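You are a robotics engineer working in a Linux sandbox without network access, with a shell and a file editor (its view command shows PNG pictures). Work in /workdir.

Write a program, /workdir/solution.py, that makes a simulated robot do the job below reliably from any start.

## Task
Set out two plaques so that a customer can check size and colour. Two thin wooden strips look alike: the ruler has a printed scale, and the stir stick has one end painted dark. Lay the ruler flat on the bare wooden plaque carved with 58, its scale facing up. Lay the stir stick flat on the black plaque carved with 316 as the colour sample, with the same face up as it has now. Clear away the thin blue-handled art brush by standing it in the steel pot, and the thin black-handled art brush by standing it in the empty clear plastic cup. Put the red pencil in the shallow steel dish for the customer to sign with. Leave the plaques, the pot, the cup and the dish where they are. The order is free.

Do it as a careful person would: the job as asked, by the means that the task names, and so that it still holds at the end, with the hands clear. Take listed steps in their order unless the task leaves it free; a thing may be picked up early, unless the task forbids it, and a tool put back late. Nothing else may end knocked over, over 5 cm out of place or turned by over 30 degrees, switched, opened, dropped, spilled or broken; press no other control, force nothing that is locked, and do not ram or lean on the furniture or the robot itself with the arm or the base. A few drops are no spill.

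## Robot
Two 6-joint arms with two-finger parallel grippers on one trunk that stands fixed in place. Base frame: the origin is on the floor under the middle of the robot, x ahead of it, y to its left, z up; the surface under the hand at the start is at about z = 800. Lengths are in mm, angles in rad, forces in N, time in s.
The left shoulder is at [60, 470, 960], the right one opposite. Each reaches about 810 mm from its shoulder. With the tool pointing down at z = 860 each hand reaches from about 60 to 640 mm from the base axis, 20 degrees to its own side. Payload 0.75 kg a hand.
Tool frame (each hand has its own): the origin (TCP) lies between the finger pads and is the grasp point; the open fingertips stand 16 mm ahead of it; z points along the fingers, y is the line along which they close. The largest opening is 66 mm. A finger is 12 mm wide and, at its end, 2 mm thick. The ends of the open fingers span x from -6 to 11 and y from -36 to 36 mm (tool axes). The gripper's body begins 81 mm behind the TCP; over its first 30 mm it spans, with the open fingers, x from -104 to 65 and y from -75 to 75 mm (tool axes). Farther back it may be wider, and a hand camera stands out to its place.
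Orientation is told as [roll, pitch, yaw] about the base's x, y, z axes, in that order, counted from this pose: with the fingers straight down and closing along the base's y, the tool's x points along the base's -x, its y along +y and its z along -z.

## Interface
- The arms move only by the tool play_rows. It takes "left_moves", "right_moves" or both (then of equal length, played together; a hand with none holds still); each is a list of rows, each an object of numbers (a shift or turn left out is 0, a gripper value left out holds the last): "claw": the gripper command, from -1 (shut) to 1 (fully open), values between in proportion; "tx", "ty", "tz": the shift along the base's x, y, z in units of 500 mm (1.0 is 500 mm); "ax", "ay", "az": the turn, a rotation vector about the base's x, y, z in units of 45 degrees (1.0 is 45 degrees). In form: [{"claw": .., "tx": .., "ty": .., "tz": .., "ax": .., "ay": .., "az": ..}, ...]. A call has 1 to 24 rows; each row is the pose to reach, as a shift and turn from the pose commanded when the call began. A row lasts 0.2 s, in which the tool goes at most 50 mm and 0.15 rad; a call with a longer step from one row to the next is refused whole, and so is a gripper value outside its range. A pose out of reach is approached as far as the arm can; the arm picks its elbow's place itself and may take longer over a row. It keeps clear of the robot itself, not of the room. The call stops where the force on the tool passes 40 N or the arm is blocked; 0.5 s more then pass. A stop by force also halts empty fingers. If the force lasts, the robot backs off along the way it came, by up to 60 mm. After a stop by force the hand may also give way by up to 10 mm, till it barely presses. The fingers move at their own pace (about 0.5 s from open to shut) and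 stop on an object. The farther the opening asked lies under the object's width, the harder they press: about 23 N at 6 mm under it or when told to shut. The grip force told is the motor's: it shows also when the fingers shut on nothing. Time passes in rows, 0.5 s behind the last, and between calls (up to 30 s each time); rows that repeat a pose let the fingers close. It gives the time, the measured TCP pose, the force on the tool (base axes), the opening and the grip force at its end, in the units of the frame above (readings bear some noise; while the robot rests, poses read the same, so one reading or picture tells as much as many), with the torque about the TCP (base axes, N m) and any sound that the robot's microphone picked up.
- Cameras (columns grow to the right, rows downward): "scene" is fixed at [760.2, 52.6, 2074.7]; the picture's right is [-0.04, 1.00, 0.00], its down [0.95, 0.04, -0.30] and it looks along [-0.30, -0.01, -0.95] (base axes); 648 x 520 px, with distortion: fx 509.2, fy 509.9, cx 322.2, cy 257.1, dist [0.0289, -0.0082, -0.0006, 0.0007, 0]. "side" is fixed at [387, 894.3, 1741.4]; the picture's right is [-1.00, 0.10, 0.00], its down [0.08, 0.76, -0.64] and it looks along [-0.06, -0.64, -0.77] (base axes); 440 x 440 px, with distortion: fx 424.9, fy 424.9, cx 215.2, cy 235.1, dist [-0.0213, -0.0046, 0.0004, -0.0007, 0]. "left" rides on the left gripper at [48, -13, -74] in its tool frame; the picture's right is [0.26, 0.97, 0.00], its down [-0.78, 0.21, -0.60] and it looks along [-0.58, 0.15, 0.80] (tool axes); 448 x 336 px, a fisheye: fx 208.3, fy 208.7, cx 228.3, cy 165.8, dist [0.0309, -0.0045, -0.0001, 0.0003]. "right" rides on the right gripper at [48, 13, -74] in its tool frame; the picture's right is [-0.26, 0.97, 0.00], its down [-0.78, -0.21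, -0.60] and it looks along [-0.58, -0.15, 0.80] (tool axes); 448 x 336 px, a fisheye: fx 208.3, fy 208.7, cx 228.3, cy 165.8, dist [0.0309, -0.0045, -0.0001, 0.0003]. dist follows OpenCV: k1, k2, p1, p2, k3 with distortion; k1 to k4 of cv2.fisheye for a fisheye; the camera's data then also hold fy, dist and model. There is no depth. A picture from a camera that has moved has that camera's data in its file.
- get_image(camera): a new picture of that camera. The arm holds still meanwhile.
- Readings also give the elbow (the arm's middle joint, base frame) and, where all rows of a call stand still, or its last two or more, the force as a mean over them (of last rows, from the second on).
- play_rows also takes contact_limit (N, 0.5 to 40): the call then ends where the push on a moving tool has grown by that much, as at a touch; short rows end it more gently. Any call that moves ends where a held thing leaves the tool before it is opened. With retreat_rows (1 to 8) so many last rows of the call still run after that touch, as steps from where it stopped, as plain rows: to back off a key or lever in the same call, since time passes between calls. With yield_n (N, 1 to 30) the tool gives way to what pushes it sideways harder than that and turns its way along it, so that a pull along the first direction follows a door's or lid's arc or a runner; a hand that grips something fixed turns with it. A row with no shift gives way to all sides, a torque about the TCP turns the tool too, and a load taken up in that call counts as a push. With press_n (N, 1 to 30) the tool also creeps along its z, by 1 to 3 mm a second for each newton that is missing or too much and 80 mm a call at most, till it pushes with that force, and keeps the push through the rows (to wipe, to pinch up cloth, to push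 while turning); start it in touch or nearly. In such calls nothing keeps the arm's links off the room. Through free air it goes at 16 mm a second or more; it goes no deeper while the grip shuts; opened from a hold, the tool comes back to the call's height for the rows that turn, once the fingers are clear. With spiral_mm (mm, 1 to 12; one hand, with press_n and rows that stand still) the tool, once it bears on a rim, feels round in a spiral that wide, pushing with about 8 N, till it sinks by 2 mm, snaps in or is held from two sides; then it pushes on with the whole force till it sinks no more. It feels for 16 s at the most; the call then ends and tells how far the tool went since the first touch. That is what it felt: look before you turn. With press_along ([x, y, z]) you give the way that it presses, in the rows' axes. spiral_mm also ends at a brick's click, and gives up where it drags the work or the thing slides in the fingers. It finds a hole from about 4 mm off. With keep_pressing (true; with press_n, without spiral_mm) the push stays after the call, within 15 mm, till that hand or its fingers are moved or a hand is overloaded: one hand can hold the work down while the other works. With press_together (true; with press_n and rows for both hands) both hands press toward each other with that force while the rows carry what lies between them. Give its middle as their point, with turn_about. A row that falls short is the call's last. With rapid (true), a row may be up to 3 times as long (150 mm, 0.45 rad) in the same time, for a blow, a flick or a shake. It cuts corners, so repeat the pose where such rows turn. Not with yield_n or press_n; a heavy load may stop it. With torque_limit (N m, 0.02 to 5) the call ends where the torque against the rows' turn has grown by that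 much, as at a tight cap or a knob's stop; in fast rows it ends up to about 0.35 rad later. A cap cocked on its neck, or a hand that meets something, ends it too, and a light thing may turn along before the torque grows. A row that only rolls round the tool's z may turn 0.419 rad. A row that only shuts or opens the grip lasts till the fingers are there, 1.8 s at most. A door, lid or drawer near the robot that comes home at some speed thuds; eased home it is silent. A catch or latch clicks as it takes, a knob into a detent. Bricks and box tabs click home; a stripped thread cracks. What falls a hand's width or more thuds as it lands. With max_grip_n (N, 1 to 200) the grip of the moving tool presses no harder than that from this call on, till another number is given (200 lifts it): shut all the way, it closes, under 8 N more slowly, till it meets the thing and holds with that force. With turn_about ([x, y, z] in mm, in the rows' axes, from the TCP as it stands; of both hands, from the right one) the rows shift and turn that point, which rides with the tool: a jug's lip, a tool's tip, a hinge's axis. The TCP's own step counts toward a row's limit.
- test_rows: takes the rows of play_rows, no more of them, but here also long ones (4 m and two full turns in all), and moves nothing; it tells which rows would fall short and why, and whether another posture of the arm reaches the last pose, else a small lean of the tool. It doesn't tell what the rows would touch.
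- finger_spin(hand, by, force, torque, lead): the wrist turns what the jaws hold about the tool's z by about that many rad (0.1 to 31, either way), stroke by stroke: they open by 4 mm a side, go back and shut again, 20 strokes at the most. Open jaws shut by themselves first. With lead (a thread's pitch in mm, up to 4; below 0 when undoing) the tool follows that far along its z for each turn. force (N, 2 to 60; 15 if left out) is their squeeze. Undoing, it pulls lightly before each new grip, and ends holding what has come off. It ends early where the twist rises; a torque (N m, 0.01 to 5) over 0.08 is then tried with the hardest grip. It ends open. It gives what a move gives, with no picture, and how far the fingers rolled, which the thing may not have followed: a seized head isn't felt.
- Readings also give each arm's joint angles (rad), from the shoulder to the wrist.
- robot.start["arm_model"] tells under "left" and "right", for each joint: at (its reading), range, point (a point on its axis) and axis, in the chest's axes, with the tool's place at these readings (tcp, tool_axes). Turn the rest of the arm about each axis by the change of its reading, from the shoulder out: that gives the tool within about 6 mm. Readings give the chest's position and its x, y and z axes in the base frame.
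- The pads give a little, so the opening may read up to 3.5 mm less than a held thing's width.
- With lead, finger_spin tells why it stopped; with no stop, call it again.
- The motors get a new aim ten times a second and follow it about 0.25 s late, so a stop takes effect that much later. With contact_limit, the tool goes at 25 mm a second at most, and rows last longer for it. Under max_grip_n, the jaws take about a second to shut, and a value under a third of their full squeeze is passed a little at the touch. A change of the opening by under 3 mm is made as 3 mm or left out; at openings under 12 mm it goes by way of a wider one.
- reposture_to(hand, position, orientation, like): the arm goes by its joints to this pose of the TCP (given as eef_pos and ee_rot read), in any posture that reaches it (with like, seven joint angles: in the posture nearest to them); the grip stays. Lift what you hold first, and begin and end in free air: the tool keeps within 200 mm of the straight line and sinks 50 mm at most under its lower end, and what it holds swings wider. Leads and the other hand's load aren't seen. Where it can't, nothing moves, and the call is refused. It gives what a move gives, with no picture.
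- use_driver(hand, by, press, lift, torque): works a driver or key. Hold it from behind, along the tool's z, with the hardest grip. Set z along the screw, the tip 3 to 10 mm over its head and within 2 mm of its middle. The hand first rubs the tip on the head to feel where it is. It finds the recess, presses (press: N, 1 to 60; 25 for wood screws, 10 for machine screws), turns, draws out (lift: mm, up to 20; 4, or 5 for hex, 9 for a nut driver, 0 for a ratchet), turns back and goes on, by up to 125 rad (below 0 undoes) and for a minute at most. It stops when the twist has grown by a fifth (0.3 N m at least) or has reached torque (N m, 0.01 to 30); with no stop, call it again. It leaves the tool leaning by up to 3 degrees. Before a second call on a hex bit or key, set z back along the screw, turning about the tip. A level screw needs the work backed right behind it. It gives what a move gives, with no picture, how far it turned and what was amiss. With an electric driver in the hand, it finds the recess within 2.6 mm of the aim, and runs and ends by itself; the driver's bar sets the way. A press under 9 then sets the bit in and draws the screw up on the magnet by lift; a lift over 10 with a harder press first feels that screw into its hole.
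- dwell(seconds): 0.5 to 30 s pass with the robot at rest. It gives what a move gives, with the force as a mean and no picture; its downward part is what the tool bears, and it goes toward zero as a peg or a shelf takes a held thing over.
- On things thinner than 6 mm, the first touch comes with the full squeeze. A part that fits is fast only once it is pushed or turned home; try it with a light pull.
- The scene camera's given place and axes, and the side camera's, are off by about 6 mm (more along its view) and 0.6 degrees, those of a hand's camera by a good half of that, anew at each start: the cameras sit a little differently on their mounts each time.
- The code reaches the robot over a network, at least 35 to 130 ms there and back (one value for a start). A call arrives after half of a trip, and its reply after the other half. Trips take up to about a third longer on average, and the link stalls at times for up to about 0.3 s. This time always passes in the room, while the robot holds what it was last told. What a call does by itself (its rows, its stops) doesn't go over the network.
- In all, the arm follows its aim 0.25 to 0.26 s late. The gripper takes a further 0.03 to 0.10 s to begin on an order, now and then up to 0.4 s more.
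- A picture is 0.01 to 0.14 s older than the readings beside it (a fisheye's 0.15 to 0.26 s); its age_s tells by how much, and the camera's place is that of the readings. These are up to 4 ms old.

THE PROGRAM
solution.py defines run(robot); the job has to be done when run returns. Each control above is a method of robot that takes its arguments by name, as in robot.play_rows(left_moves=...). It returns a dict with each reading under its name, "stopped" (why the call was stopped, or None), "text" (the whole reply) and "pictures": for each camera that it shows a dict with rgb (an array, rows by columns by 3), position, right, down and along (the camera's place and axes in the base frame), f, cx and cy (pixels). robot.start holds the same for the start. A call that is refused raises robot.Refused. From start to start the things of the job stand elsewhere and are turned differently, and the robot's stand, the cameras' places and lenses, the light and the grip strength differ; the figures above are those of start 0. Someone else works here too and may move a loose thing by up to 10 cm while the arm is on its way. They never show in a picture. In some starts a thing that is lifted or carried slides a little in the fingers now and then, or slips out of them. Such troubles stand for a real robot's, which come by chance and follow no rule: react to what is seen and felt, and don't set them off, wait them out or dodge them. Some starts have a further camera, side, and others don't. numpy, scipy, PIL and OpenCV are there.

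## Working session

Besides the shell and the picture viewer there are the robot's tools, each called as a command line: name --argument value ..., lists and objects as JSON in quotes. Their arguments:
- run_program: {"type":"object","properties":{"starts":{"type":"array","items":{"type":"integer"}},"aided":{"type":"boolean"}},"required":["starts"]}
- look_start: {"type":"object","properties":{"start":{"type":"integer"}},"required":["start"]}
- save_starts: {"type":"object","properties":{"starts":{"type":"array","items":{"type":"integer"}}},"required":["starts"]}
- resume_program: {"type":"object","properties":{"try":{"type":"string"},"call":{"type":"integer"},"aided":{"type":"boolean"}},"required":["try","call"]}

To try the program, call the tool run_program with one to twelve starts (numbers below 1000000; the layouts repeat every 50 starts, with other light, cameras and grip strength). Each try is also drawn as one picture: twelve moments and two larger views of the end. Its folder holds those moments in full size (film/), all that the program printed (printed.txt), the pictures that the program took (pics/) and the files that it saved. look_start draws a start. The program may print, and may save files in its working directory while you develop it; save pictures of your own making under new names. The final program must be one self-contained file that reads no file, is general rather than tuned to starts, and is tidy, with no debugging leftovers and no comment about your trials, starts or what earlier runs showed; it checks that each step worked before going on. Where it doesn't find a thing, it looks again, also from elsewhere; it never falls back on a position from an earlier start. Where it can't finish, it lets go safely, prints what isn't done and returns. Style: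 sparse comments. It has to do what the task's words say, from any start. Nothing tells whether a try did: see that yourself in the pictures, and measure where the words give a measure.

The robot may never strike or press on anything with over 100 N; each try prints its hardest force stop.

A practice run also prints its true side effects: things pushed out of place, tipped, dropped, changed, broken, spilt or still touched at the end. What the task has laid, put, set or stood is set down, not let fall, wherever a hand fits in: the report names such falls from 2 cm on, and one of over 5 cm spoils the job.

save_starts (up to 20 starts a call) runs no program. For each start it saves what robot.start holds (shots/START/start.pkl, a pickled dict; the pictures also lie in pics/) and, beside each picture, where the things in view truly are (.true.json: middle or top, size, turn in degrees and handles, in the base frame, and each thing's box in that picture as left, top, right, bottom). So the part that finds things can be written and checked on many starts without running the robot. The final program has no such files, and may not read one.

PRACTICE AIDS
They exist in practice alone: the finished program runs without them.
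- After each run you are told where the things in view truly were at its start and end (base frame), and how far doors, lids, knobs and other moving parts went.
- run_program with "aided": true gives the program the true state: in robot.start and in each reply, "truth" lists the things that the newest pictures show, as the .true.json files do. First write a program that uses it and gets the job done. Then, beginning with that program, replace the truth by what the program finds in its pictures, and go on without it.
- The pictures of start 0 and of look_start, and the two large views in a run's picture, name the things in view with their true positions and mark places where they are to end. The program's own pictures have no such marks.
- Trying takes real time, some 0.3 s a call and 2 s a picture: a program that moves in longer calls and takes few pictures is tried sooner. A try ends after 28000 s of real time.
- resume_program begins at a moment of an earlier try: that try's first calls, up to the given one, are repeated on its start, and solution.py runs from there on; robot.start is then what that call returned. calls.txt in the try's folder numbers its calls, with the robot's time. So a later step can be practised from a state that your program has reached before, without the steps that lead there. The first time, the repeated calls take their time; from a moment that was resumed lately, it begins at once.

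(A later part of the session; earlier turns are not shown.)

```bash
cd /workdir; cat src/e_plan.py src/f_arm.py
```

```text
# ---------------------------------------------------------------- choosing grasps, places and ways

HOVER = 100.0
PARKED = {hand: Pose([105, -225 * side, 1100], rot_z(1.39 * side) @ DOWN) for hand, side in SIDE.items()}


class Setback(Exception):
    """A step did not work out, so the table has to be looked over again."""


@dataclasses.dataclass
class Plan:
    """grasp: the tool in the thing's frame; goal: the thing in the target's frame; entry: from there to the way in."""

    cost: float
    hand: str
    thing: Thing
    target: Thing
    grasp: Pose
    goal: Pose = None
    entry: np.ndarray = None
    means: str = "carry"


def jaw_gap(thing):
    return thing.width + (16 if isinstance(thing, Slab) else 19)


def is_deep(target):
    return isinstance(target, Vessel) and target.height > target.rim


def table_spot(pose):
    spot = Thing("table")
    spot.pose = pose
    return spot


@contextlib.contextmanager
def supposing(thing, pose):
    start, thing.pose = thing.pose, pose
    try:
        yield
    finally:
        thing.pose = start


def cheapest(plans):
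    return min(filter(None, plans), key=lambda plan: plan.cost, default=None)


def grasp_at(spot, pitch, turn):
    """The tool in a thing's frame, with the fingertips on the ground."""
    R = rot_z(turn) @ rot_y(pitch) @ DOWN
    return Pose(vectors(spot, 0, 4.9 * np.abs(np.sin(pitch))) - R @ FINGERTIP, R)


def grasps(thing, target):
    """The ways to grasp a thing, and what each costs."""
    pitches = np.radians([-30, -20, -10, 0, 10, 20, 30])
    if isinstance(thing, Slab):
        spot, pitch, turn = combinations(np.arange(-120, 121, 15), pitches * 0.75, (0, np.pi))
        cost = (spot / 25) ** 2 + (pitch / 0.1) ** 2
    elif is_deep(target):
        spot, pitch, turn = combinations((5, 15, 25, 35, 47), pitches, (0, np.pi))
        cost = ((spot - 15) / 8) ** 2 + (pitch / 0.3) ** 2 + 4 * (turn == 0)
    else:
        spot, pitch, turn = combinations(np.arange(-50, 51, 12.5), pitches, (0, np.pi))
        cost = ((spot + 15 * np.cos(turn)) / 22) ** 2 + (pitch / 0.25) ** 2
    return grasp_at(spot, pitch, turn), cost


def somersault(strip, grasp):
    """Tool poses in a strip's frame: the first three raise it by one end till it hangs, the rest lay it on its other face."""
    spot, half = grasp.place(FINGERTIP)[0], strip.length / 2
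    radius, angles = abs(spot) + half, np.linspace(0.35, np.pi / 2, 10)
    x = np.r_[abs(spot) - 20, abs(spot) - 70, [40] * 7, half - radius * np.sin(angles)]
    z = np.r_[120, 220, [radius + 18] * 7, radius * np.cos(angles) + 3]
    swing = np.r_[0, 0, np.linspace(0, 0.9, 7), 0.9 - 0.7 * ramp(angles, 1, np.pi / 2)]
    R = rot_y(-np.sign(spot) * swing) @ grasp.R
    return Pose(vectors(np.sign(spot) * x, 0, z) - R @ FINGERTIP, R)


def goals(thing, target):
    """Poses in the target's frame at which to let the thing go, the ways in and what each costs."""
    if isinstance(target, Slab):
        along, across, tilt, turn = combinations((-20, 0, 20), np.arange(-30, 31, 10), np.radians(np.arange(-21, 22, 7)), (0, np.pi))
        poses = Pose(vectors(along, across, target.height + 2.5 + (thing.width / 2 + 7) * np.abs(np.sin(tilt))), rot_x(tilt) @ rot_z(turn))
        return poses, vectors(0 * along, 0, 35), (along / 25) ** 2 + (across / 16) ** 2 + (tilt / 0.2) ** 2
    if not isinstance(target, Vessel):
        return Pose([[0, 0, 2]], np.eye(3)), vectors(0, 0, [35]), np.zeros(1)
    headings = np.linspace(0, 2 * np.pi, 24, endpoint=False)
    if is_deep(target):
        heading, turn = combinations(headings, [0])
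        foot, depth = np.array([13 - target.foot, 0, 12]), target.height - 12
        slope = np.arctan2(depth, target.foot + target.rim - 30)
        entry = rot_z(heading) @ np.array([-0.7 * foot[0], 0, depth + 30])
    else:
        heading, turn = combinations(headings, (0, np.pi))
        foot = np.array([22 - target.foot, 0, 12])
        slope = np.arctan2(target.height - 3, target.foot + target.rim - 24)
        entry = vectors(0 * heading, 0, target.height + 15)
    leaning = Pose(rot_z(heading) @ foot, rot_z(heading) @ rot_y(-slope))
    return leaning @ Pose(vectors(thing.length / 2, 0 * turn, -thing.height / 2), rot_z(turn)), entry, 0 * heading


def between(start, end, step):
    """Poses along the straight line, without the first."""
    twist = start.twist_to(end)
    count = int(norm(twist[:3]) / step) + 1
    return [start.twisted(twist * share) for share in np.arange(1, count + 1) / count]


def stack(poses):
    return Pose(np.stack([pose.p for pose in poses]), np.stack([pose.R for pose in poses]))


def sweep(hand, stops, shift, turn):
    """Joint angles from stop to stop, in steps that move the tool by no more than shift and turn."""
    steps = []
    for start, end in zip(stops, stops[1:]):
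        tools = tool_at(hand, np.linspace(start, end, 13))
        turns = np.arccos(np.clip((dots(tools.R[1:], tools.R[:-1]).sum(-1) - 1) / 2, -1, 1))
        count = int(12 * max(norm(np.diff(tools.p, axis=0)).max() / shift, turns.max() / turn)) + 1
        steps += list(np.linspace(start, end, count + 1)[1:])
    return np.array(steps)


def raised(hand, tool, height):
    """The pose lifted to that height, drawn in and tilted as far as the arm's reach and joints ask."""
    wrist = tool.p + (height - tool.p[2]) * UP - HAND * tool.R[:, 2] - shoulder(hand)
    excess = max(0, norm(wrist[:2]) - np.sqrt(max(580 ** 2 - wrist[2] ** 2, 0)))
    joints = joints_for(hand, Pose(np.r_[tool.p[:2] - excess * unit(wrist[:2]), height], tool.R))
    return tool_at(hand, np.minimum(joints, HIGHEST + 0.03))


def crowding(gap):
    return np.where(gap > 2.5, (np.maximum(16 - gap, 0) / 4) ** 2, np.inf)


class Planner:
    def __init__(self, world):
        self.world = world
        self.setbacks = collections.Counter()
        self.rng = np.random.default_rng(0)

    def effort(self, hand, tools):
        return strain(joints_for(hand, tools.shifted(-self.world.footing(hand))))

    def gaps(self, points, ignore=()):
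        """How far each point is from the things and from the robot's platform."""
        gaps = np.hypot(np.maximum(points[..., 0] - 175, 0), np.maximum(points[..., 2] - 835, 0))
        for thing in self.world.known():
            if thing not in ignore and not isinstance(thing, Border):
                gaps = np.minimum(gaps, thing.distance(points))
        return gaps

    def clearance(self, hand, joints, opening, thing=None, grip=None, touching=None):
        """The narrowest gap in each posture. The fingertips and their load may meet the table and what is in touching."""
        middles, radii = arm_balls(hand, joints, opening)
        big = radii > 10
        fine, fine_radii, bulk = middles[..., ~big, :], radii[~big], middles[..., big, :]
        if grip:
            load, load_radii = thing.balls()
            fine = np.concatenate([fine, (tool_at(hand, joints) @ grip).place(load)], -2)
            fine_radii = np.r_[fine_radii, load_radii]
        fine_gaps = self.gaps(fine, (thing, touching))
        if touching is None:
            fine_gaps = np.minimum(fine_gaps, fine[..., 2] - TABLE)
        idle, idle_radii = self.world.arm(other(hand))
        bulk_gaps = np.minimum.reduce([
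            self.gaps(bulk, [thing]), bulk[..., 2] - TABLE,
            np.hypot(np.maximum(norm(bulk[..., :2] - shoulder(hand)[:2]) - 65, 0), np.maximum(bulk[..., 2] - 990, 0)),
            (norm(bulk[..., None, :] - idle[idle_radii > 22]) - idle_radii[idle_radii > 22]).min(-1) - 15])
        return np.minimum((fine_gaps - fine_radii).min(-1), (bulk_gaps - radii[big]).min(-1) - 3)

    def bed(self, thing):
        """The plaque on which a thing lies flat, or else the thing itself."""
        plaques = [under for under in self.world.known() if getattr(under, "jagged", 0) and thing.pose.R[2, 2] > 0.995
                   and thing.pose.p[2] > TABLE + under.height - 3 and under.distance(thing.pose.p) < 10]
        return plaques[0] if plaques else thing

    def descent_cost(self, hand, thing, tools, opening):
        steps = tools[:, None].shifted(np.outer([0, 12, 30, 60, HOVER], UP))
        gap = self.clearance(hand, joints_for(hand, steps), opening, thing, touching=self.bed(thing)).min(-1)
        tips = tools.place(FINGERTIP + np.outer([-0.5, 0.5], [0, opening, 0]))[..., 2].min(-1)
        efforts = self.effort(hand, steps)
        possible = np.isfinite(efforts[:, 3]) & (tips > TABLE - 2)
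        return crowding(gap) + efforts[:, 0] + np.where(possible, 0, np.inf)

    def delivery_cost(self, hand, thing, target, tool, grip, entry):
        way_in = tool.shifted(np.outer(np.linspace(0, 1, 6), entry))
        way_out = tool.shifted(np.outer([0, -25, -50], tool.R[:, 2]))
        gap = min(self.clearance(hand, joints_for(hand, way_in), thing.width, thing, grip, target).min(),
                  self.clearance(hand, joints_for(hand, way_out), jaw_gap(thing) + 10, thing, touching=target).min())
        return crowding(gap - 4) + 0.5 * self.effort(hand, way_in).max() + 0.1 * self.effort(hand, way_out).max()

    def deliveries(self, hand, thing, target, holds, costs):
        """The cheapest plan that takes one of these grasps on to the target."""
        poses, entries, goal_costs = goals(thing, target)
        tools = (target.pose @ poses)[None] @ holds[:, None]
        swing = np.abs(joints_for(hand, tools) - joints_for(hand, thing.pose @ holds)[:, None])[..., 3:].sum(-1)
        total = costs[:, None] + goal_costs + self.effort(hand, tools) + 0.25 * swing
        best = None
        for index in np.argsort(total, axis=None)[:500]:
            i, j = np.unravel_index(index, total.shape)
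            if total[i, j] >= (best.cost if best else np.inf):
                break
            cost = total[i, j] + self.delivery_cost(hand, thing, target, tools[i, j], holds[i].inverse(), target.pose.R @ entries[j])
            if cost < (best.cost if best else np.inf):
                best = Plan(cost, hand, thing, target, holds[i], poses[j], entries[j])
        return best

    def direct(self, thing, target):
        holds, costs = grasps(thing, target)
        costs += self.rng.uniform(0, 3, len(costs)) * max(self.setbacks[thing] - 1, 0)
        plans = []
        for hand in SIDE:
            usable = np.flatnonzero(np.isfinite(self.effort(hand, thing.pose @ holds)))
            if len(usable):
                total = costs[usable] + self.descent_cost(hand, thing, thing.pose @ holds[usable], jaw_gap(thing))
                plans.append(self.deliveries(hand, thing, target, holds[usable], total))
        return cheapest(plans)

    def onward(self, hand, target):
        """The plan for a thing that is already in the hand."""
        return self.deliveries(hand, self.world.held[hand], target, stack([self.world.grip(hand).inverse()]), np.zeros(1))

    def free_spots(self, thing, top):
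        """Empty places on the table for the thing, each as a target, with the room around it."""
        x, y, yaw = combinations(np.arange(260, 521, 30), np.arange(-560, 561, 30), np.radians(np.arange(0, 360, 30)))
        poses = Pose(vectors(x, y, TABLE), rot_z(yaw))
        points = poses.place(thing.balls()[0][::2])
        room = np.minimum(self.gaps(points, [thing]), top.room(thing)[top.cell(points)]).min(-1)
        return poses[room > 14], room[room > 14]

    def turn_over(self, thing, target):
        """The plan that turns a strip over, end for end, where it lies on the table."""
        plans = []
        for hand, end, turn in itertools.product(SIDE, (-1, 1), (0, np.pi)):
            grasp = grasp_at(end * (thing.length / 2 - 13), 0.2 * end * np.cos(turn), turn)
            tools = thing.pose @ somersault(thing, grasp)
            gap = self.clearance(hand, joints_for(hand, tools), jaw_gap(thing), thing, touching=thing).min()
            swept = thing.pose.place(vectors(end * (thing.length / 2 + np.array([10, 50, 90])), 0, [20, 60, 100]))
            cost = (self.descent_cost(hand, thing, stack([thing.pose @ grasp]), jaw_gap(thing))[0]
                    + self.effort(hand, tools).max() + crowding(gap - 3) + crowding(self.gaps(swept, [thing]).min() - 15))
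            if np.isfinite(cost) and thing.pose.p[2] < TABLE + 1:
                plans.append(Plan(cost, hand, thing, target, grasp, means="turn"))
        return cheapest(plans)

    def next_step(self, thing, target):
        return self.turn_over(thing, target) if thing.overturned else self.direct(thing, target)

    def relay(self, thing, target, top):
        """The first leg of the cheapest way to the target by way of a free spot on the table."""
        poses, room = self.free_spots(thing, top)
        holds, costs = grasps(thing, target)
        nearest = min(SIDE, key=lambda hand: norm(shoulder(hand) - target.pose.p))
        first = min(SIDE, key=lambda hand: norm(shoulder(hand) - thing.pose.p))
        easiest = np.argsort(costs)[:4]
        rough = (self.effort(nearest, poses[:, None] @ holds[easiest]) + costs[easiest]).min(-1)
        rough += (np.maximum(norm(poses.p - shoulder(first)) - 540, 0) / 25) ** 2 + (np.maximum(50 - room, 0) / 12) ** 2
        rough += thing.overturned * (np.maximum(norm(poses.p - shoulder(nearest)) - 420, 0) / 20) ** 2
        best = None
        for index in np.argsort(rough + norm(poses.p - thing.pose.p) / 300)[:25]:
            leg = self.direct(thing, table_spot(poses[index]))
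            with supposing(thing, poses[index]):
                rest = leg and self.next_step(thing, target)
            if rest:
                leg.cost += rest.cost + (max(50 - room[index], 0) / 12) ** 2 + 10
                best = cheapest([best, leg])
                if best.cost < 20:
                    break
        return best

    def drag(self, thing, target):
        """The plan that pulls a strip clear with the shut fingertips, where there is no room to grip it."""
        start, plans = Pose([*thing.pose.p[:2], TABLE], rot_z(thing.pose.yaw)), []
        turn, pitch = combinations((0, np.pi), (-0.2, 0, 0.2))
        R = start.R @ rot_z(turn) @ rot_y(pitch) @ DOWN
        tools = Pose(thing.pose.place(thing.height * UP) - R @ FINGERTIP, R)
        costs = {hand: self.descent_cost(hand, thing, tools, 0) + (pitch / 0.1) ** 2 for hand in SIDE}
        hand = min(SIDE, key=lambda hand: costs[hand].min())
        for x, y in combinations((-45, 0, 45), (-40, -22, 0, 22, 40)).T:
            end = start @ Pose([x, y, 0], np.eye(3))
            gaps = [self.gaps(pose.place(thing.balls()[0]), [thing]).min() for pose in [start] + between(start, end, 10)]
            with supposing(thing, end):
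                rest = min(gaps) > min(gaps[0] - 1, 4) and end.p[0] > 265 and self.direct(thing, target)
            if rest and np.isfinite(costs[hand].min()):
                press = thing.pose.inverse() @ tools[costs[hand].argmin()]
                cost = costs[hand].min() + rest.cost + np.hypot(x, y) / 15 + 25
                plans.append(Plan(cost, hand, thing, target, press, end, end.p - start.p, "drag"))
        return cheapest(plans)

    def plan(self, thing, target, top):
        plan = self.next_step(thing, target)
        if not plan or plan.cost > 14:
            plan = cheapest([plan, self.relay(thing, target, top)])
        if not plan and isinstance(thing, Slab) and not self.direct(thing, target):
            plan = self.drag(thing, target)
        return plan

    def route(self, hand, end, opening):
        """Tool poses that lead to the end through free air, as low as is safe."""
        world = self.world
        start, thing = world.tool(hand), world.held[hand]
        best, lowest = None, np.inf
        for rise in (None, 0, 25, 55, 90, 130, 180, 240, 300):
            stops = [end]
            if rise is not None:
                up, over = (raised(hand, pose, max(start.p[2], end.p[2]) + rise) for pose in (start, end))
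                stops = between(start, up, 40) + [over] + between(over, end, 40)
            joints = sweep(hand, joints_for(hand, stack([start] + stops)), 14, 0.08)
            gaps = self.clearance(hand, joints, opening, thing, thing and world.grip(hand))
            cost = ((np.maximum(28 - gaps, 0) / 10) ** 4).sum() / 4 + (rise or 0) / 25 + 0.3 * (rise is not None)
            if cost < lowest and gaps.min() > min(3, gaps[0] - 2, gaps[-1] - 2) and joints[:, 4].min() > 0.15:
                best, lowest = stops, cost
        if best is None:
            raise Setback("no free way")
        return best


# ---------------------------------------------------------------- moving an arm

LIGHT_PUSH, BARE_TOUCH = 4, 1
ROW_UNITS = np.repeat([500, np.pi / 4], 3)


def read_pose(reply, hand):
    return Pose(reply[f"{hand}_eef_pos"], Rotation.from_euler("xyz", reply[f"{hand}_ee_rot"]).as_matrix() @ DOWN)


class Arm:
    """Takes the tool to true poses, making up for the joints' offsets, sag and friction."""

    def __init__(self, robot, world, hand):
        self.robot, self.world, self.hand = robot, world, hand
        self.way = np.zeros(6)
        self.read(robot.start)

    def read(self, reply):
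        self.squeezing = reply[f"{self.hand}_grip_force"] > 5
        self.world.openings[self.hand] = reply[f"{self.hand}_opening"]
        self.world.moved(self.hand, read_pose(reply, self.hand))

    @property
    def tool(self):
        return self.world.tool(self.hand)

    @property
    def opening(self):
        return self.world.openings[self.hand]

    def command_for(self, joints):
        """Each joint trails its command the way it last went, and the shoulder gives under the arm's weight."""
        load = norm((skeleton(self.hand, joints)[1] - shoulder(self.hand))[:2]) / 400
        friction = np.array([0.16, 0.35 + 0.65 * load, 0.36, 0.13, 0.16, 0.16])
        return joints + np.radians(self.way * friction - [0, 1.4 * load, 0, 0, 0, 0])

    def play(self, commands, opening=None, push=0, **options):
        """Plays joint angles as rows; the first stands for the pose commanded so far."""
        if push:
            options.update(press_n=push, press_along=[0, 0, -1])
        tools = tool_at(self.hand, np.array(commands))
        for first in range(0, len(commands) - 1, 24):
            twists = [tools[first].twist_to(tool) / ROW_UNITS for tool in tools[first + 1:first + 25]]
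            rows = [dict(zip(("tx", "ty", "tz", "ax", "ay", "az"), twist.tolist())) for twist in twists]
            if opening is not None:
                rows[0]["claw"] = float(np.clip(opening / 33 - 1, -1, 1))
            try:
                reply = self.robot.play_rows(**{f"{self.hand}_moves": rows}, **options)
            except self.robot.Refused as refusal:
                raise Setback(f"the {self.hand} arm refused a move: {refusal}") from refusal
            self.read(reply)
            stopped = reply["stopped"] or ("a pose was out of reach" if "out of reach" in reply["text"] else "")
            thing = self.world.held[self.hand]
            if thing and (self.opening < 0.45 * thing.width or "left the tool" in stopped):
                self.world.held[self.hand] = None
                raise Setback(f"the {thing.name} slipped out of the fingers")
            if stopped:
                raise Setback(f"the {self.hand} arm did not finish a move ({stopped})")

    def follow(self, poses, step=20, opening=None, push=0):
        joints = self.world.joints(self.hand)
        stops = [self.command_for(joints)]
        for pose in poses:
            aim = np.clip(self.world.reading_for(self.hand, pose), *JOINT_ENDS)
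            self.way = np.where(np.abs(aim - joints) > 0.003, np.sign(aim - joints), self.way)
            stops.append(self.command_for(aim))
            joints = aim
        self.play([stops[0], *sweep(self.hand, stops, step, step / 330), stops[-1]], opening, push)

    def stay(self, rows, opening=None, push=0, **options):
        self.play([self.world.joints(self.hand)] * (rows + 1), opening, push, **options)

    def slide(self, pose, step=20):
        self.follow(between(self.tool, pose, 30), step)

    def is_at(self, pose, tolerance):
        twist = self.tool.twist_to(pose)
        return (norm(twist[:2]) < tolerance and abs(twist[2]) < 1.5 * tolerance and norm(twist[3:]) < tolerance / 110)

    def settle(self, pose, tolerance, tries=5):
        for _ in range(tries):
            if not self.is_at(pose, tolerance):
                self.slide(pose)

    def touch(self, pose):
        """Goes down to the pose and feels on until the fingertips bear lightly."""
        self.follow([pose.shifted(1.5 * UP)], step=6)
        for _ in range(4):
            before = self.tool.p[2]
            self.stay(4, push=LIGHT_PUSH)
            if before - self.tool.p[2] < 1:
                break

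    def set_opening(self, opening, push=0):
        self.stay(3, opening, push)

    def grip(self):
        """Shuts the jaws; the fingertips may catch on the table on the way, which halts them."""
        for _ in range(3):
            with contextlib.suppress(Setback):
                return self.set_opening(0, BARE_TOUCH)
        raise Setback(f"the {self.hand} fingers do not shut")

    @contextlib.contextmanager
    def loose_grip(self):
        """Holds so lightly that the load pivots between the fingertips under its own weight."""
        try:
            self.stay(3, 0, max_grip_n=1.5)
            yield
        finally:
            self.stay(5, 0, max_grip_n=200)
```

View /workdir/runs/027_start150/film.png

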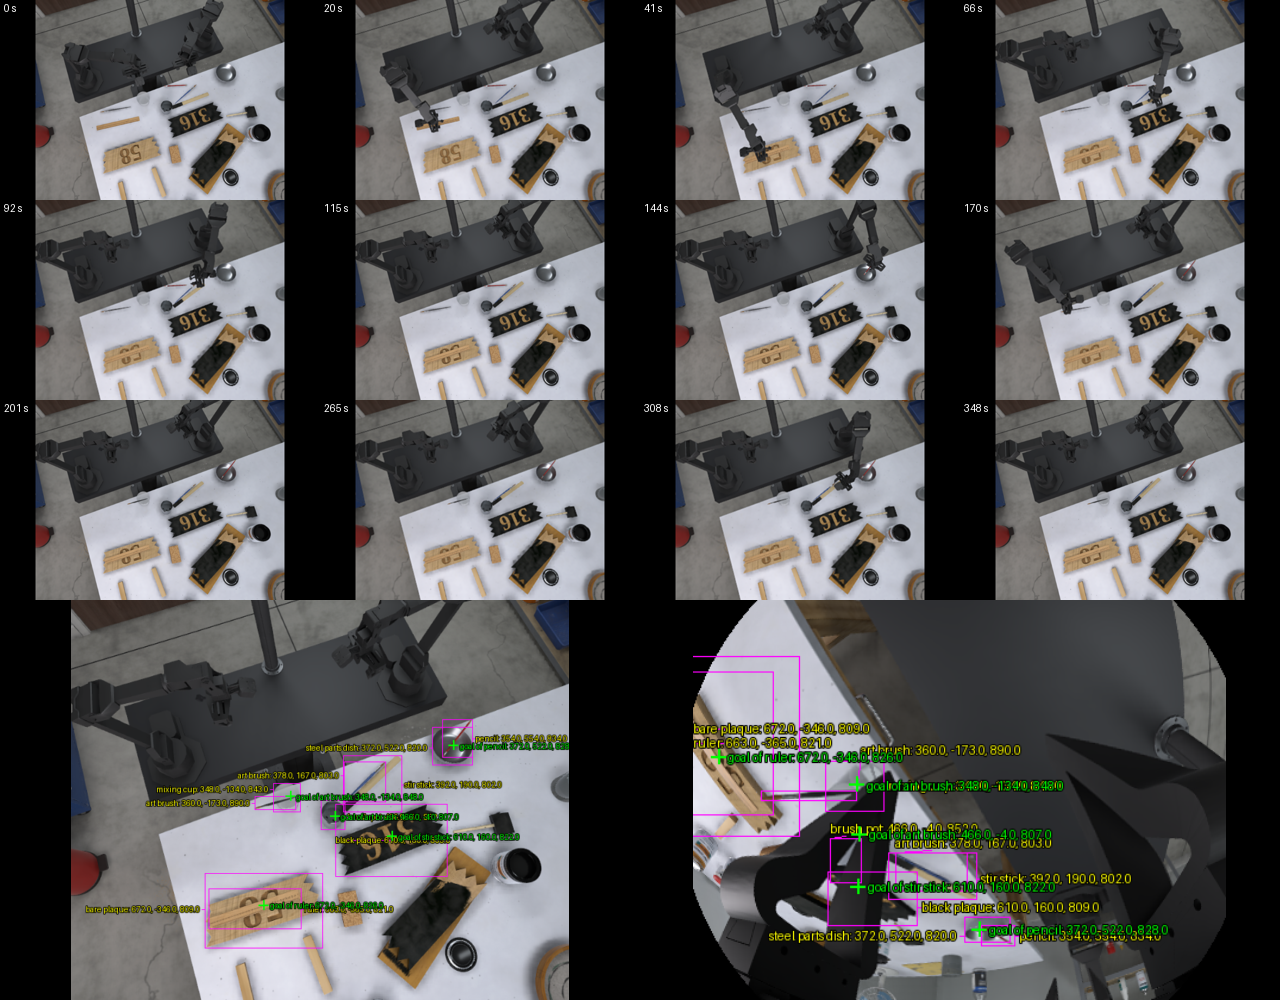

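```bash
cd /workdir; cat src/d_world.py
```

```text
# ---------------------------------------------------------------- what is known, refined by every picture

def spread(shift_mm, turn_degrees):
    return np.r_[np.broadcast_to(shift_mm, 3), np.radians(np.broadcast_to(turn_degrees, 3))]


@dataclasses.dataclass
class Match:
    """How much of an outline was found in a picture, and how much of it should have been in view."""

    found: float = 0.0
    expected: float = 0.0

    @property
    def share(self):
        return self.found / max(self.expected, 1e-9)

    def confirms(self, share, least):
        return self.expected >= least and self.share >= share

    def refutes(self, share, least):
        return self.expected >= least and self.share < share


class World:
    """A Kalman filter over the things' poses, the cameras' mounts and the errors of the arms' readings."""

    ARM = np.r_[np.radians([1.3, 0.4, 0.4, 4.0, 2.4, 2.8]), 7, 7, 3]
    DRIFT = spread(1.6, 0.35)
    IN_HAND = spread([2.0, 0.25, 1.0], [2.5, 1.2, 0.4])
    CREEP = spread([1.5, 0.05, 0.5], [0.5, 0.7, 0.1])
    SLIDE = spread([9, 0.05, 1.5], [1, 10, 0.1])
    FOUND = np.array([5.0, 5.0, 0.03])
    UNSTEADY = np.array([0.3, 0.3, 0.001])

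    def __init__(self, mounts):
        self.things = make_things()
        self.mounts = mounts
        self.readings, self.openings, self.grips = {}, {}, {}
        self.held = dict.fromkeys(SIDE)
        self.aligned = set()
        sigmas = {"scene": spread([5, 5, 10], 0.5), "fringe": [0.25]}
        for hand in SIDE:
            sigmas.update({(hand, "arm"): self.ARM, (hand, "drift"): self.DRIFT,
                           (hand, "mount"): spread(3.2, 0.2), (hand, "grip"): self.IN_HAND})
        sigmas.update(dict.fromkeys(self.things, self.FOUND))
        ends = np.cumsum([len(sigma) for sigma in sigmas.values()])
        self.at = {key: slice(end - len(sigma), end) for (key, sigma), end in zip(sigmas.items(), ends)}
        self.x = np.zeros(ends[-1])
        self.P = np.diag(np.concatenate(list(sigmas.values())) ** 2)
        self.rng = np.random.default_rng(0)
        # The joints' offsets mostly cancel at the fingertips where the tool points down.
        for hand, place in itertools.product(SIDE, ([350, 400, 900], [450, 150, 900])):
            rows = self.error_rows(hand, joints_for(hand, Pose(np.multiply(place, [1, -SIDE[hand], 1]), DOWN)))
            self.measure(rows[:3], np.zeros(3), 5.0)

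    def measure(self, rows, surprise, noise):
        gain = self.P @ rows.T @ np.linalg.inv(rows @ self.P @ rows.T + noise ** 2 * np.eye(len(rows)))
        self.x = self.x + gain @ surprise
        self.P = self.P - gain @ rows @ self.P

    def reset(self, key, value, sigma):
        part = self.at[key]
        self.x[part] = value
        self.P[part, :] = self.P[:, part] = 0
        self.P[part, part] = np.diag(np.square(sigma))

    def loosen(self, key, sigma):
        self.P[self.at[key], self.at[key]] += np.diag(np.square(sigma))

    def state(self):
        return self.x.copy(), self.P.copy()

    def restore(self, state):
        self.x, self.P = state[0].copy(), state[1].copy()
        self.refresh()

    def put(self, thing, place, seat=FLAT):
        """Starts to follow a thing at (x, y, yaw)."""
        self.reset(thing.name, place, self.FOUND)
        thing.seat, thing.settled = seat, False
        thing.pose = Pose([*place[:2], 0], rot_z(place[2])) @ seat

    def seat(self, thing, place):
        """How a fallen thing comes to rest at (x, y, yaw): with its middle as low as what lies under it allows."""
        x, y = combinations(np.linspace(-1, 1, 61) * (thing.length / 2 - 5), np.array([-1, 1]) * max(thing.width / 2 - 5, 0))
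        points = Pose([*place[:2], TABLE], rot_z(place[2])).place(vectors(x, y, 0))
        eye, heights = points.mean(0) + 1e5 * UP, np.zeros(len(x))
        for under in self.known():
            beside = isinstance(under, Vessel) and norm(points - under.pose.p).min() > under.foot - 5
            if under is not thing and not isinstance(under, Border) and not beside:
                heights = np.maximum(heights, norm(points - eye) - under.crossing(eye, unit(points - eye)))
        roll = (None, None) if y.any() else (0, 0)
        z, along, across = optimize.linprog([1, 0, 0], -vectors(1, x, y), -heights, bounds=[(0, None), (None, None), roll]).x
        return Pose((TABLE + z) * UP, rot_y(-np.arctan(along)) @ rot_x(np.arctan(across)))

    def take(self, hand, thing):
        """The jaws centre what they grip, and turn it into line."""
        grip = self.tool(hand).inverse() @ thing.pose
        R = rot_z(-np.arctan(grip.R[1, 0] / grip.R[0, 0])) @ grip.R
        self.held[hand], self.grips[hand] = thing, Pose([grip.p[0], -R[1, 2] * thing.height / 2, grip.p[2]], R)
        self.reset((hand, "grip"), 0, self.IN_HAND)

    def grip(self, hand):
        """The held thing's pose in the tool frame."""
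        slide = self.x[self.at[hand, "grip"]]
        return Pose(slide[:3], rot(slide[3:])) @ self.grips[hand]

    def swing(self, hand):
        """How far the held thing has turned between the fingers since it was taken."""
        return abs(self.x[self.at[hand, "grip"]][4])

    def error_rows(self, hand, joints):
        """How the true tool lies off the read one, as a twist that is linear in the state."""
        tools = tool_at(hand, joints + 1e-5 * np.eye(7, 6))
        turns = np.column_stack([tools[6].twist_to(tools[joint]) for joint in range(6)]) * 1e5
        rows = np.zeros((6, len(self.x)))
        rows[:, self.at[hand, "arm"]] = np.hstack([turns, np.eye(6, 3)])
        rows[:, self.at[hand, "drift"]] = np.eye(6)
        return rows

    def joints(self, hand):
        return joints_for(hand, self.readings[hand])

    def tool(self, hand):
        return self.readings[hand].twisted(self.error_rows(hand, self.joints(hand)) @ self.x)

    def reading_for(self, hand, tool):
        """The joint angles that are read when the tool truly has this pose."""
        joints = joints_for(hand, tool)
        for _ in range(3):
            joints = joints_for(hand, tool.twisted(-self.error_rows(hand, joints) @ self.x))
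        return joints

    def footing(self, hand):
        """How far the arm's foot stands from where its readings put it."""
        return self.x[self.at[hand, "arm"]][6:]

    def known(self):
        return [thing for thing in self.things.values() if thing.pose]

    def lying(self):
        return [thing for thing in self.known() if not thing.settled and thing not in self.held.values()]

    def refresh(self):
        for thing in self.lying():
            x, y, yaw = self.x[self.at[thing.name]]
            thing.pose = Pose([x, y, 0], rot_z(yaw)) @ thing.seat
        for hand, thing in self.held.items():
            if thing:
                thing.pose = self.tool(hand) @ self.grip(hand)

    def moved(self, hand, reading):
        """Part of a reading's error changes with the posture, so what was learnt of it fades along the way."""
        if hand in self.readings:
            twist = self.readings[hand].twist_to(reading)
            keep = np.exp(-norm(twist[:3]) / 500 - norm(twist[3:]) / 2.5)
            part = self.at[hand, "drift"]
            self.x[part] *= keep
            self.P[part, :] *= keep
            self.P[:, part] *= keep
            self.loosen((hand, "drift"), self.DRIFT * np.sqrt(1 - keep ** 2))
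        self.readings[hand] = reading
        self.refresh()

    def arm(self, hand):
        return arm_balls(hand, joints_for(hand, self.tool(hand)), self.openings[hand])

    def true_view(self, camera, view):
        if camera in SIDE:
            return view.at(self.tool(camera) @ self.mounts[camera].twisted(self.x[self.at[camera, "mount"]]))
        return view.at(view.pose.twisted(self.x[self.at[camera]]))

    def sight(self, camera, view):
        """A test that tells which points the camera sees past the arms."""
        arms = [self.arm(hand) for hand in SIDE if hand != camera]
        covered = finger_mask(view, self.tool(camera), self.openings[camera]) if camera in SIDE else None

        def sees(points):
            pixels, offsets = view.project(points), points - view.pose.p
            seen = view.shows(pixels)
            if covered is not None:
                column, row = np.where(seen[:, None], pixels, 0).astype(int).T
                seen &= ~covered[row, column]
            for middles, radii in arms:
                seen &= first_hit(view.pose.p, unit(offsets), middles, radii + 4) > norm(offsets) + 15
            return seen
        return sees

    def standing_out(self, view, thing, edges):
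        """The edge points that nothing hides and that stand out from what lies behind them."""
        offsets = edges.point + 3 * edges.out - view.pose.p
        rays = unit(offsets)
        met = np.min([np.where(rays[:, 2] < -0.15, np.inf, 1e6)] + [
            neighbour.crossing(view.pose.p, rays) for neighbour in self.known() if neighbour is not thing], 0)
        plain = np.isinf(met) | (edges.kind == Edges.MARK) | isinstance(thing, Vessel)
        if thing in self.held.values() or thing.seat.p[2] > TABLE + 1:
            edges.kind[~plain] = Edges.ANY
            plain[:] = True
        return edges[plain & (met > norm(offsets) - 3)]

    def expected(self, camera, view, things):
        """The edge points that the picture should show, and whose they are."""
        sees, parts, owners = self.sight(camera, view), [], []
        for thing in things:
            if not thing.settled and not (thing in self.held.values() and thing is not self.held.get(camera)):
                edges = thing.edges(view)
                parts.append(self.standing_out(view, thing, edges[sees(edges.point)]))
                owners += [thing.name] * len(parts[-1].point)
        if camera in self.aligned and not self.held[camera] and self.openings[camera] > 15:
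            tool, tips = self.tool(camera), finger_edges(self.openings[camera])
            parts.append(Edges(tool.place(tips.point), tips.along @ tool.R.T, tips.out @ tool.R.T, tips.mix))
            owners += ["fingers"] * len(tips.point)
        return (Edges.join(parts), np.array(owners)) if owners else (None, None)

    def edge_search(self, camera, view, things):
        """For every expected edge point its pixel, its normal and how it shifts along that with the state."""
        edges, owners = self.expected(camera, view, things)
        if edges is None:
            return None
        pixels = view.project(edges.point)
        slopes = np.stack([view.project(edges.point + 0.1 * axis) - pixels for axis in np.eye(3)], -1) * 10
        along = np.einsum("nij,nj->ni", slopes, edges.along)
        normal = unit(along[:, ::-1] * [1, -1])
        normal *= np.sign(dots(np.einsum("nij,nj->ni", slopes, edges.out), normal))[:, None]
        pull = np.einsum("ni,nij->nj", normal, slopes)

        def twist_rows(centre, axes=np.eye(3)):
            return np.hstack([pull @ axes, np.cross(edges.point - centre, pull) @ axes])

        J = np.zeros((len(pixels), len(self.x)))
        J[:, self.at["fringe"]] = ((edges.kind <= Edges.END) & (owners != "fingers"))[:, None]
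        for thing in self.lying():
            J[:, self.at[thing.name]] = twist_rows(thing.pose.p)[:, [0, 1, 5]] * (owners == thing.name)[:, None]
        if camera in SIDE:
            tool, held = self.tool(camera), owners == getattr(self.held[camera], "name", "")
            J -= (twist_rows(tool.p) * ~(held | (owners == "fingers"))[:, None]) @ self.error_rows(camera, self.joints(camera))
            J[:, self.at[camera, "grip"]] = twist_rows(tool.p, tool.R) * held[:, None]
            J[:, self.at[camera, "mount"]] = -twist_rows(view.pose.p, tool.R)
        else:
            J[:, self.at[camera]] = -twist_rows(view.pose.p)
        pixels = pixels + normal * (J[:, self.at["fringe"]] @ self.x[self.at["fringe"]])[:, None]
        return EdgeSearch(view, edges, owners, pixels, normal, along, J, norm(pull))

    def align(self, hand, view):
        """Fits the camera's mount to the fingertips alone; it stays in doubt until their whole outline is found."""
        doubt = self.P.copy()
        self.aligned.add(hand)
        if not self.fit(hand, view, [])["fingers"].confirms(0.9, 10):
            self.aligned.remove(hand)
            self.P = doubt

    def look(self, camera, view):
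        """Learns from a picture. A held thing counts as having slid only if that fits the picture clearly better."""
        thing = self.held.get(camera)
        if not thing:
            if camera in SIDE and camera not in self.aligned:
                self.align(camera, view)
            return self.fit(camera, view, self.known())
        before, outcomes = self.state(), []
        for sigma in (self.CREEP, self.SLIDE):
            self.restore(before)
            self.loosen((camera, "grip"), sigma)
            outcomes.append((self.fit(camera, view, self.known()), self.state()))
        steady, slid = (seen[thing.name] for seen, _ in outcomes)
        seen, state = outcomes[int(slid.confirms(max(0.85, steady.share + 0.08), 6))]
        self.restore(state)
        return seen

    def fit(self, camera, view, things):
        """Fits the state to a picture. Gives, for each thing in view, how much of its outline was there."""
        self.reset("fringe", 0, [0.25])
        for thing in self.lying():
            self.loosen(thing.name, self.UNSTEADY)
        before, doubt, P = self.x.copy(), self.P, self.P
        inverse = np.linalg.inv(self.P)
        for step, reach in enumerate((None, None, 5, 3, 2, 2)):
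            search = self.edge_search(camera, self.true_view(camera, view), things)
            if search is None:
                self.x = before
                self.refresh()
                return collections.defaultdict(Match)
            if reach is None:
                self.x = self.x + search.best_shift(doubt / 9 ** step, self.rng)
            else:
                offset, firm = search.nearest_edges(reach)
                change = np.zeros_like(self.x)
                for _ in range(5):
                    agree = firm / (1 + ((offset - search.J @ change) / (search.noise * reach / 2)) ** 2) ** 2
                    weight = agree * search.weight / search.noise ** 2
                    P = np.linalg.inv(inverse + search.J.T @ (weight[:, None] * search.J))
                    change = P @ (search.J.T @ (weight * offset) + inverse @ (before - self.x))
                self.x = self.x + change
            self.refresh()
        self.P = (P + P.T) / 2
        there = firm * (np.abs(offset - search.J @ change) < np.where(search.across, 2.5, 1.6) * search.noise)
        parts = {}
        for name in set(search.owners):
            parts[name], parts[name, "ends"] = search.owners == name, (search.owners == name) & search.across
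        return collections.defaultdict(Match, {key: Match(there[part] @ search.weight[part], search.weight[part].sum())
                                               for key, part in parts.items()})


class EdgeSearch:
    """Looks for the picture's edges across the expected ones."""

    def __init__(self, view, edges, owners, pixels, normal, along, J, scale):
        self.view, self.edges, self.owners = view, edges, owners
        self.pixels, self.normal, self.along, self.J = pixels, normal, along, J
        self.across = (edges.kind == Edges.END) | (edges.kind == Edges.MARK)
        self.weight = np.where(self.across, 1, np.clip(1.3 * norm(along), 0.02, 1))
        self.noise = np.hypot(np.where(edges.kind >= Edges.FAINT, 0.9, 0.6), 0.25 * scale)

    def strengths(self, reach):
        """Edge strength every half pixel across the outline; 1 is just clear of the picture's grain."""
        offsets = np.arange(-reach - 2, reach + 2.1, 0.5)
        sideways = self.along * np.minimum(2, 2 / np.maximum(norm(self.along)[:, None], 1e-6))
        pixels = self.pixels[:, None] + offsets[:, None] * self.normal[:, None]
        colours = sum(self.view.colours(pixels + k * sideways[:, None]) for k in (-1, -0.5, 0, 0.5, 1)) / 5
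        slopes = 2 * ndimage.gaussian_filter1d(colours, 1.6, order=1, axis=1)
        slope, kind = dots(slopes, self.edges.mix[:, None]), self.edges.kind[:, None]
        return offsets, np.select([kind == Edges.SIDE, kind == Edges.END, kind == Edges.MARK, kind == Edges.FAINT],
                                  [slope / 2.5, slope / 4, np.maximum(slope / 4, norm(slopes) / 16), np.abs(slope) / 0.8],
                                  norm(slopes) / 5)

    def best_shift(self, doubt, rng):
        """A random search along the most doubtful ways of the state, for when the outlines may be far off."""
        root = np.linalg.cholesky(doubt)
        _, sizes, ways = np.linalg.svd(np.sqrt(self.weight / self.weight.sum())[:, None] * self.J @ root, full_matrices=False)
        if sizes[0] < 0.8:
            return 0
        modes = root @ ways[:min(9, (sizes > 0.25).sum())].T
        effect = self.J @ modes
        blur = max(1.0, sizes[0] / 2.5)
        offsets, strength = self.strengths(int(min(45, 4 * sizes[0] + 4)))
        strength = np.clip(strength / 2.5 - 0.2, 0, 1)
        mean, scatter, rows = np.zeros(modes.shape[1]), np.eye(modes.shape[1]), np.arange(len(effect))
        for width in np.geomspace(blur, 0.7, 8):
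            wide = ndimage.gaussian_filter1d(ndimage.maximum_filter1d(strength, int(width) * 2 + 1, axis=1), 1.5 * width, axis=1)
            tries = mean + rng.standard_normal((1500, len(mean))) @ np.linalg.cholesky(scatter).T
            index = np.clip(((tries @ effect.T - offsets[0]) * 2 + 0.5).astype(int), 0, len(offsets) - 1)
            score = wide[rows, index] @ self.weight - 0.5 * dots(tries, tries)
            best = tries[np.argsort(-score)[:80]]
            mean, scatter = best.mean(0), 1.2 * np.atleast_2d(np.cov(best.T)) + 1e-6 * np.eye(len(mean))
        return modes @ mean

    def nearest_edges(self, reach):
        offsets, strength = self.strengths(reach)
        left, middle, right = strength[:, 2:-4], strength[:, 3:-3], strength[:, 4:-2]
        peak = (middle >= left) & (middle > right) & (middle > 1)
        pick = (peak * np.sqrt(np.abs(middle)) * np.exp(-0.5 * (offsets[3:-3] / reach) ** 2)).argmax(1)
        a, b, c = (values[np.arange(len(pick)), pick] for values in (left, middle, right))
        fine = np.clip((a - c) / np.minimum(2 * (a - 2 * b + c), -1e-6), -0.5, 0.5)
        return offsets[3:-3][pick] + fine / 2, peak.any(1).astype(float)
```

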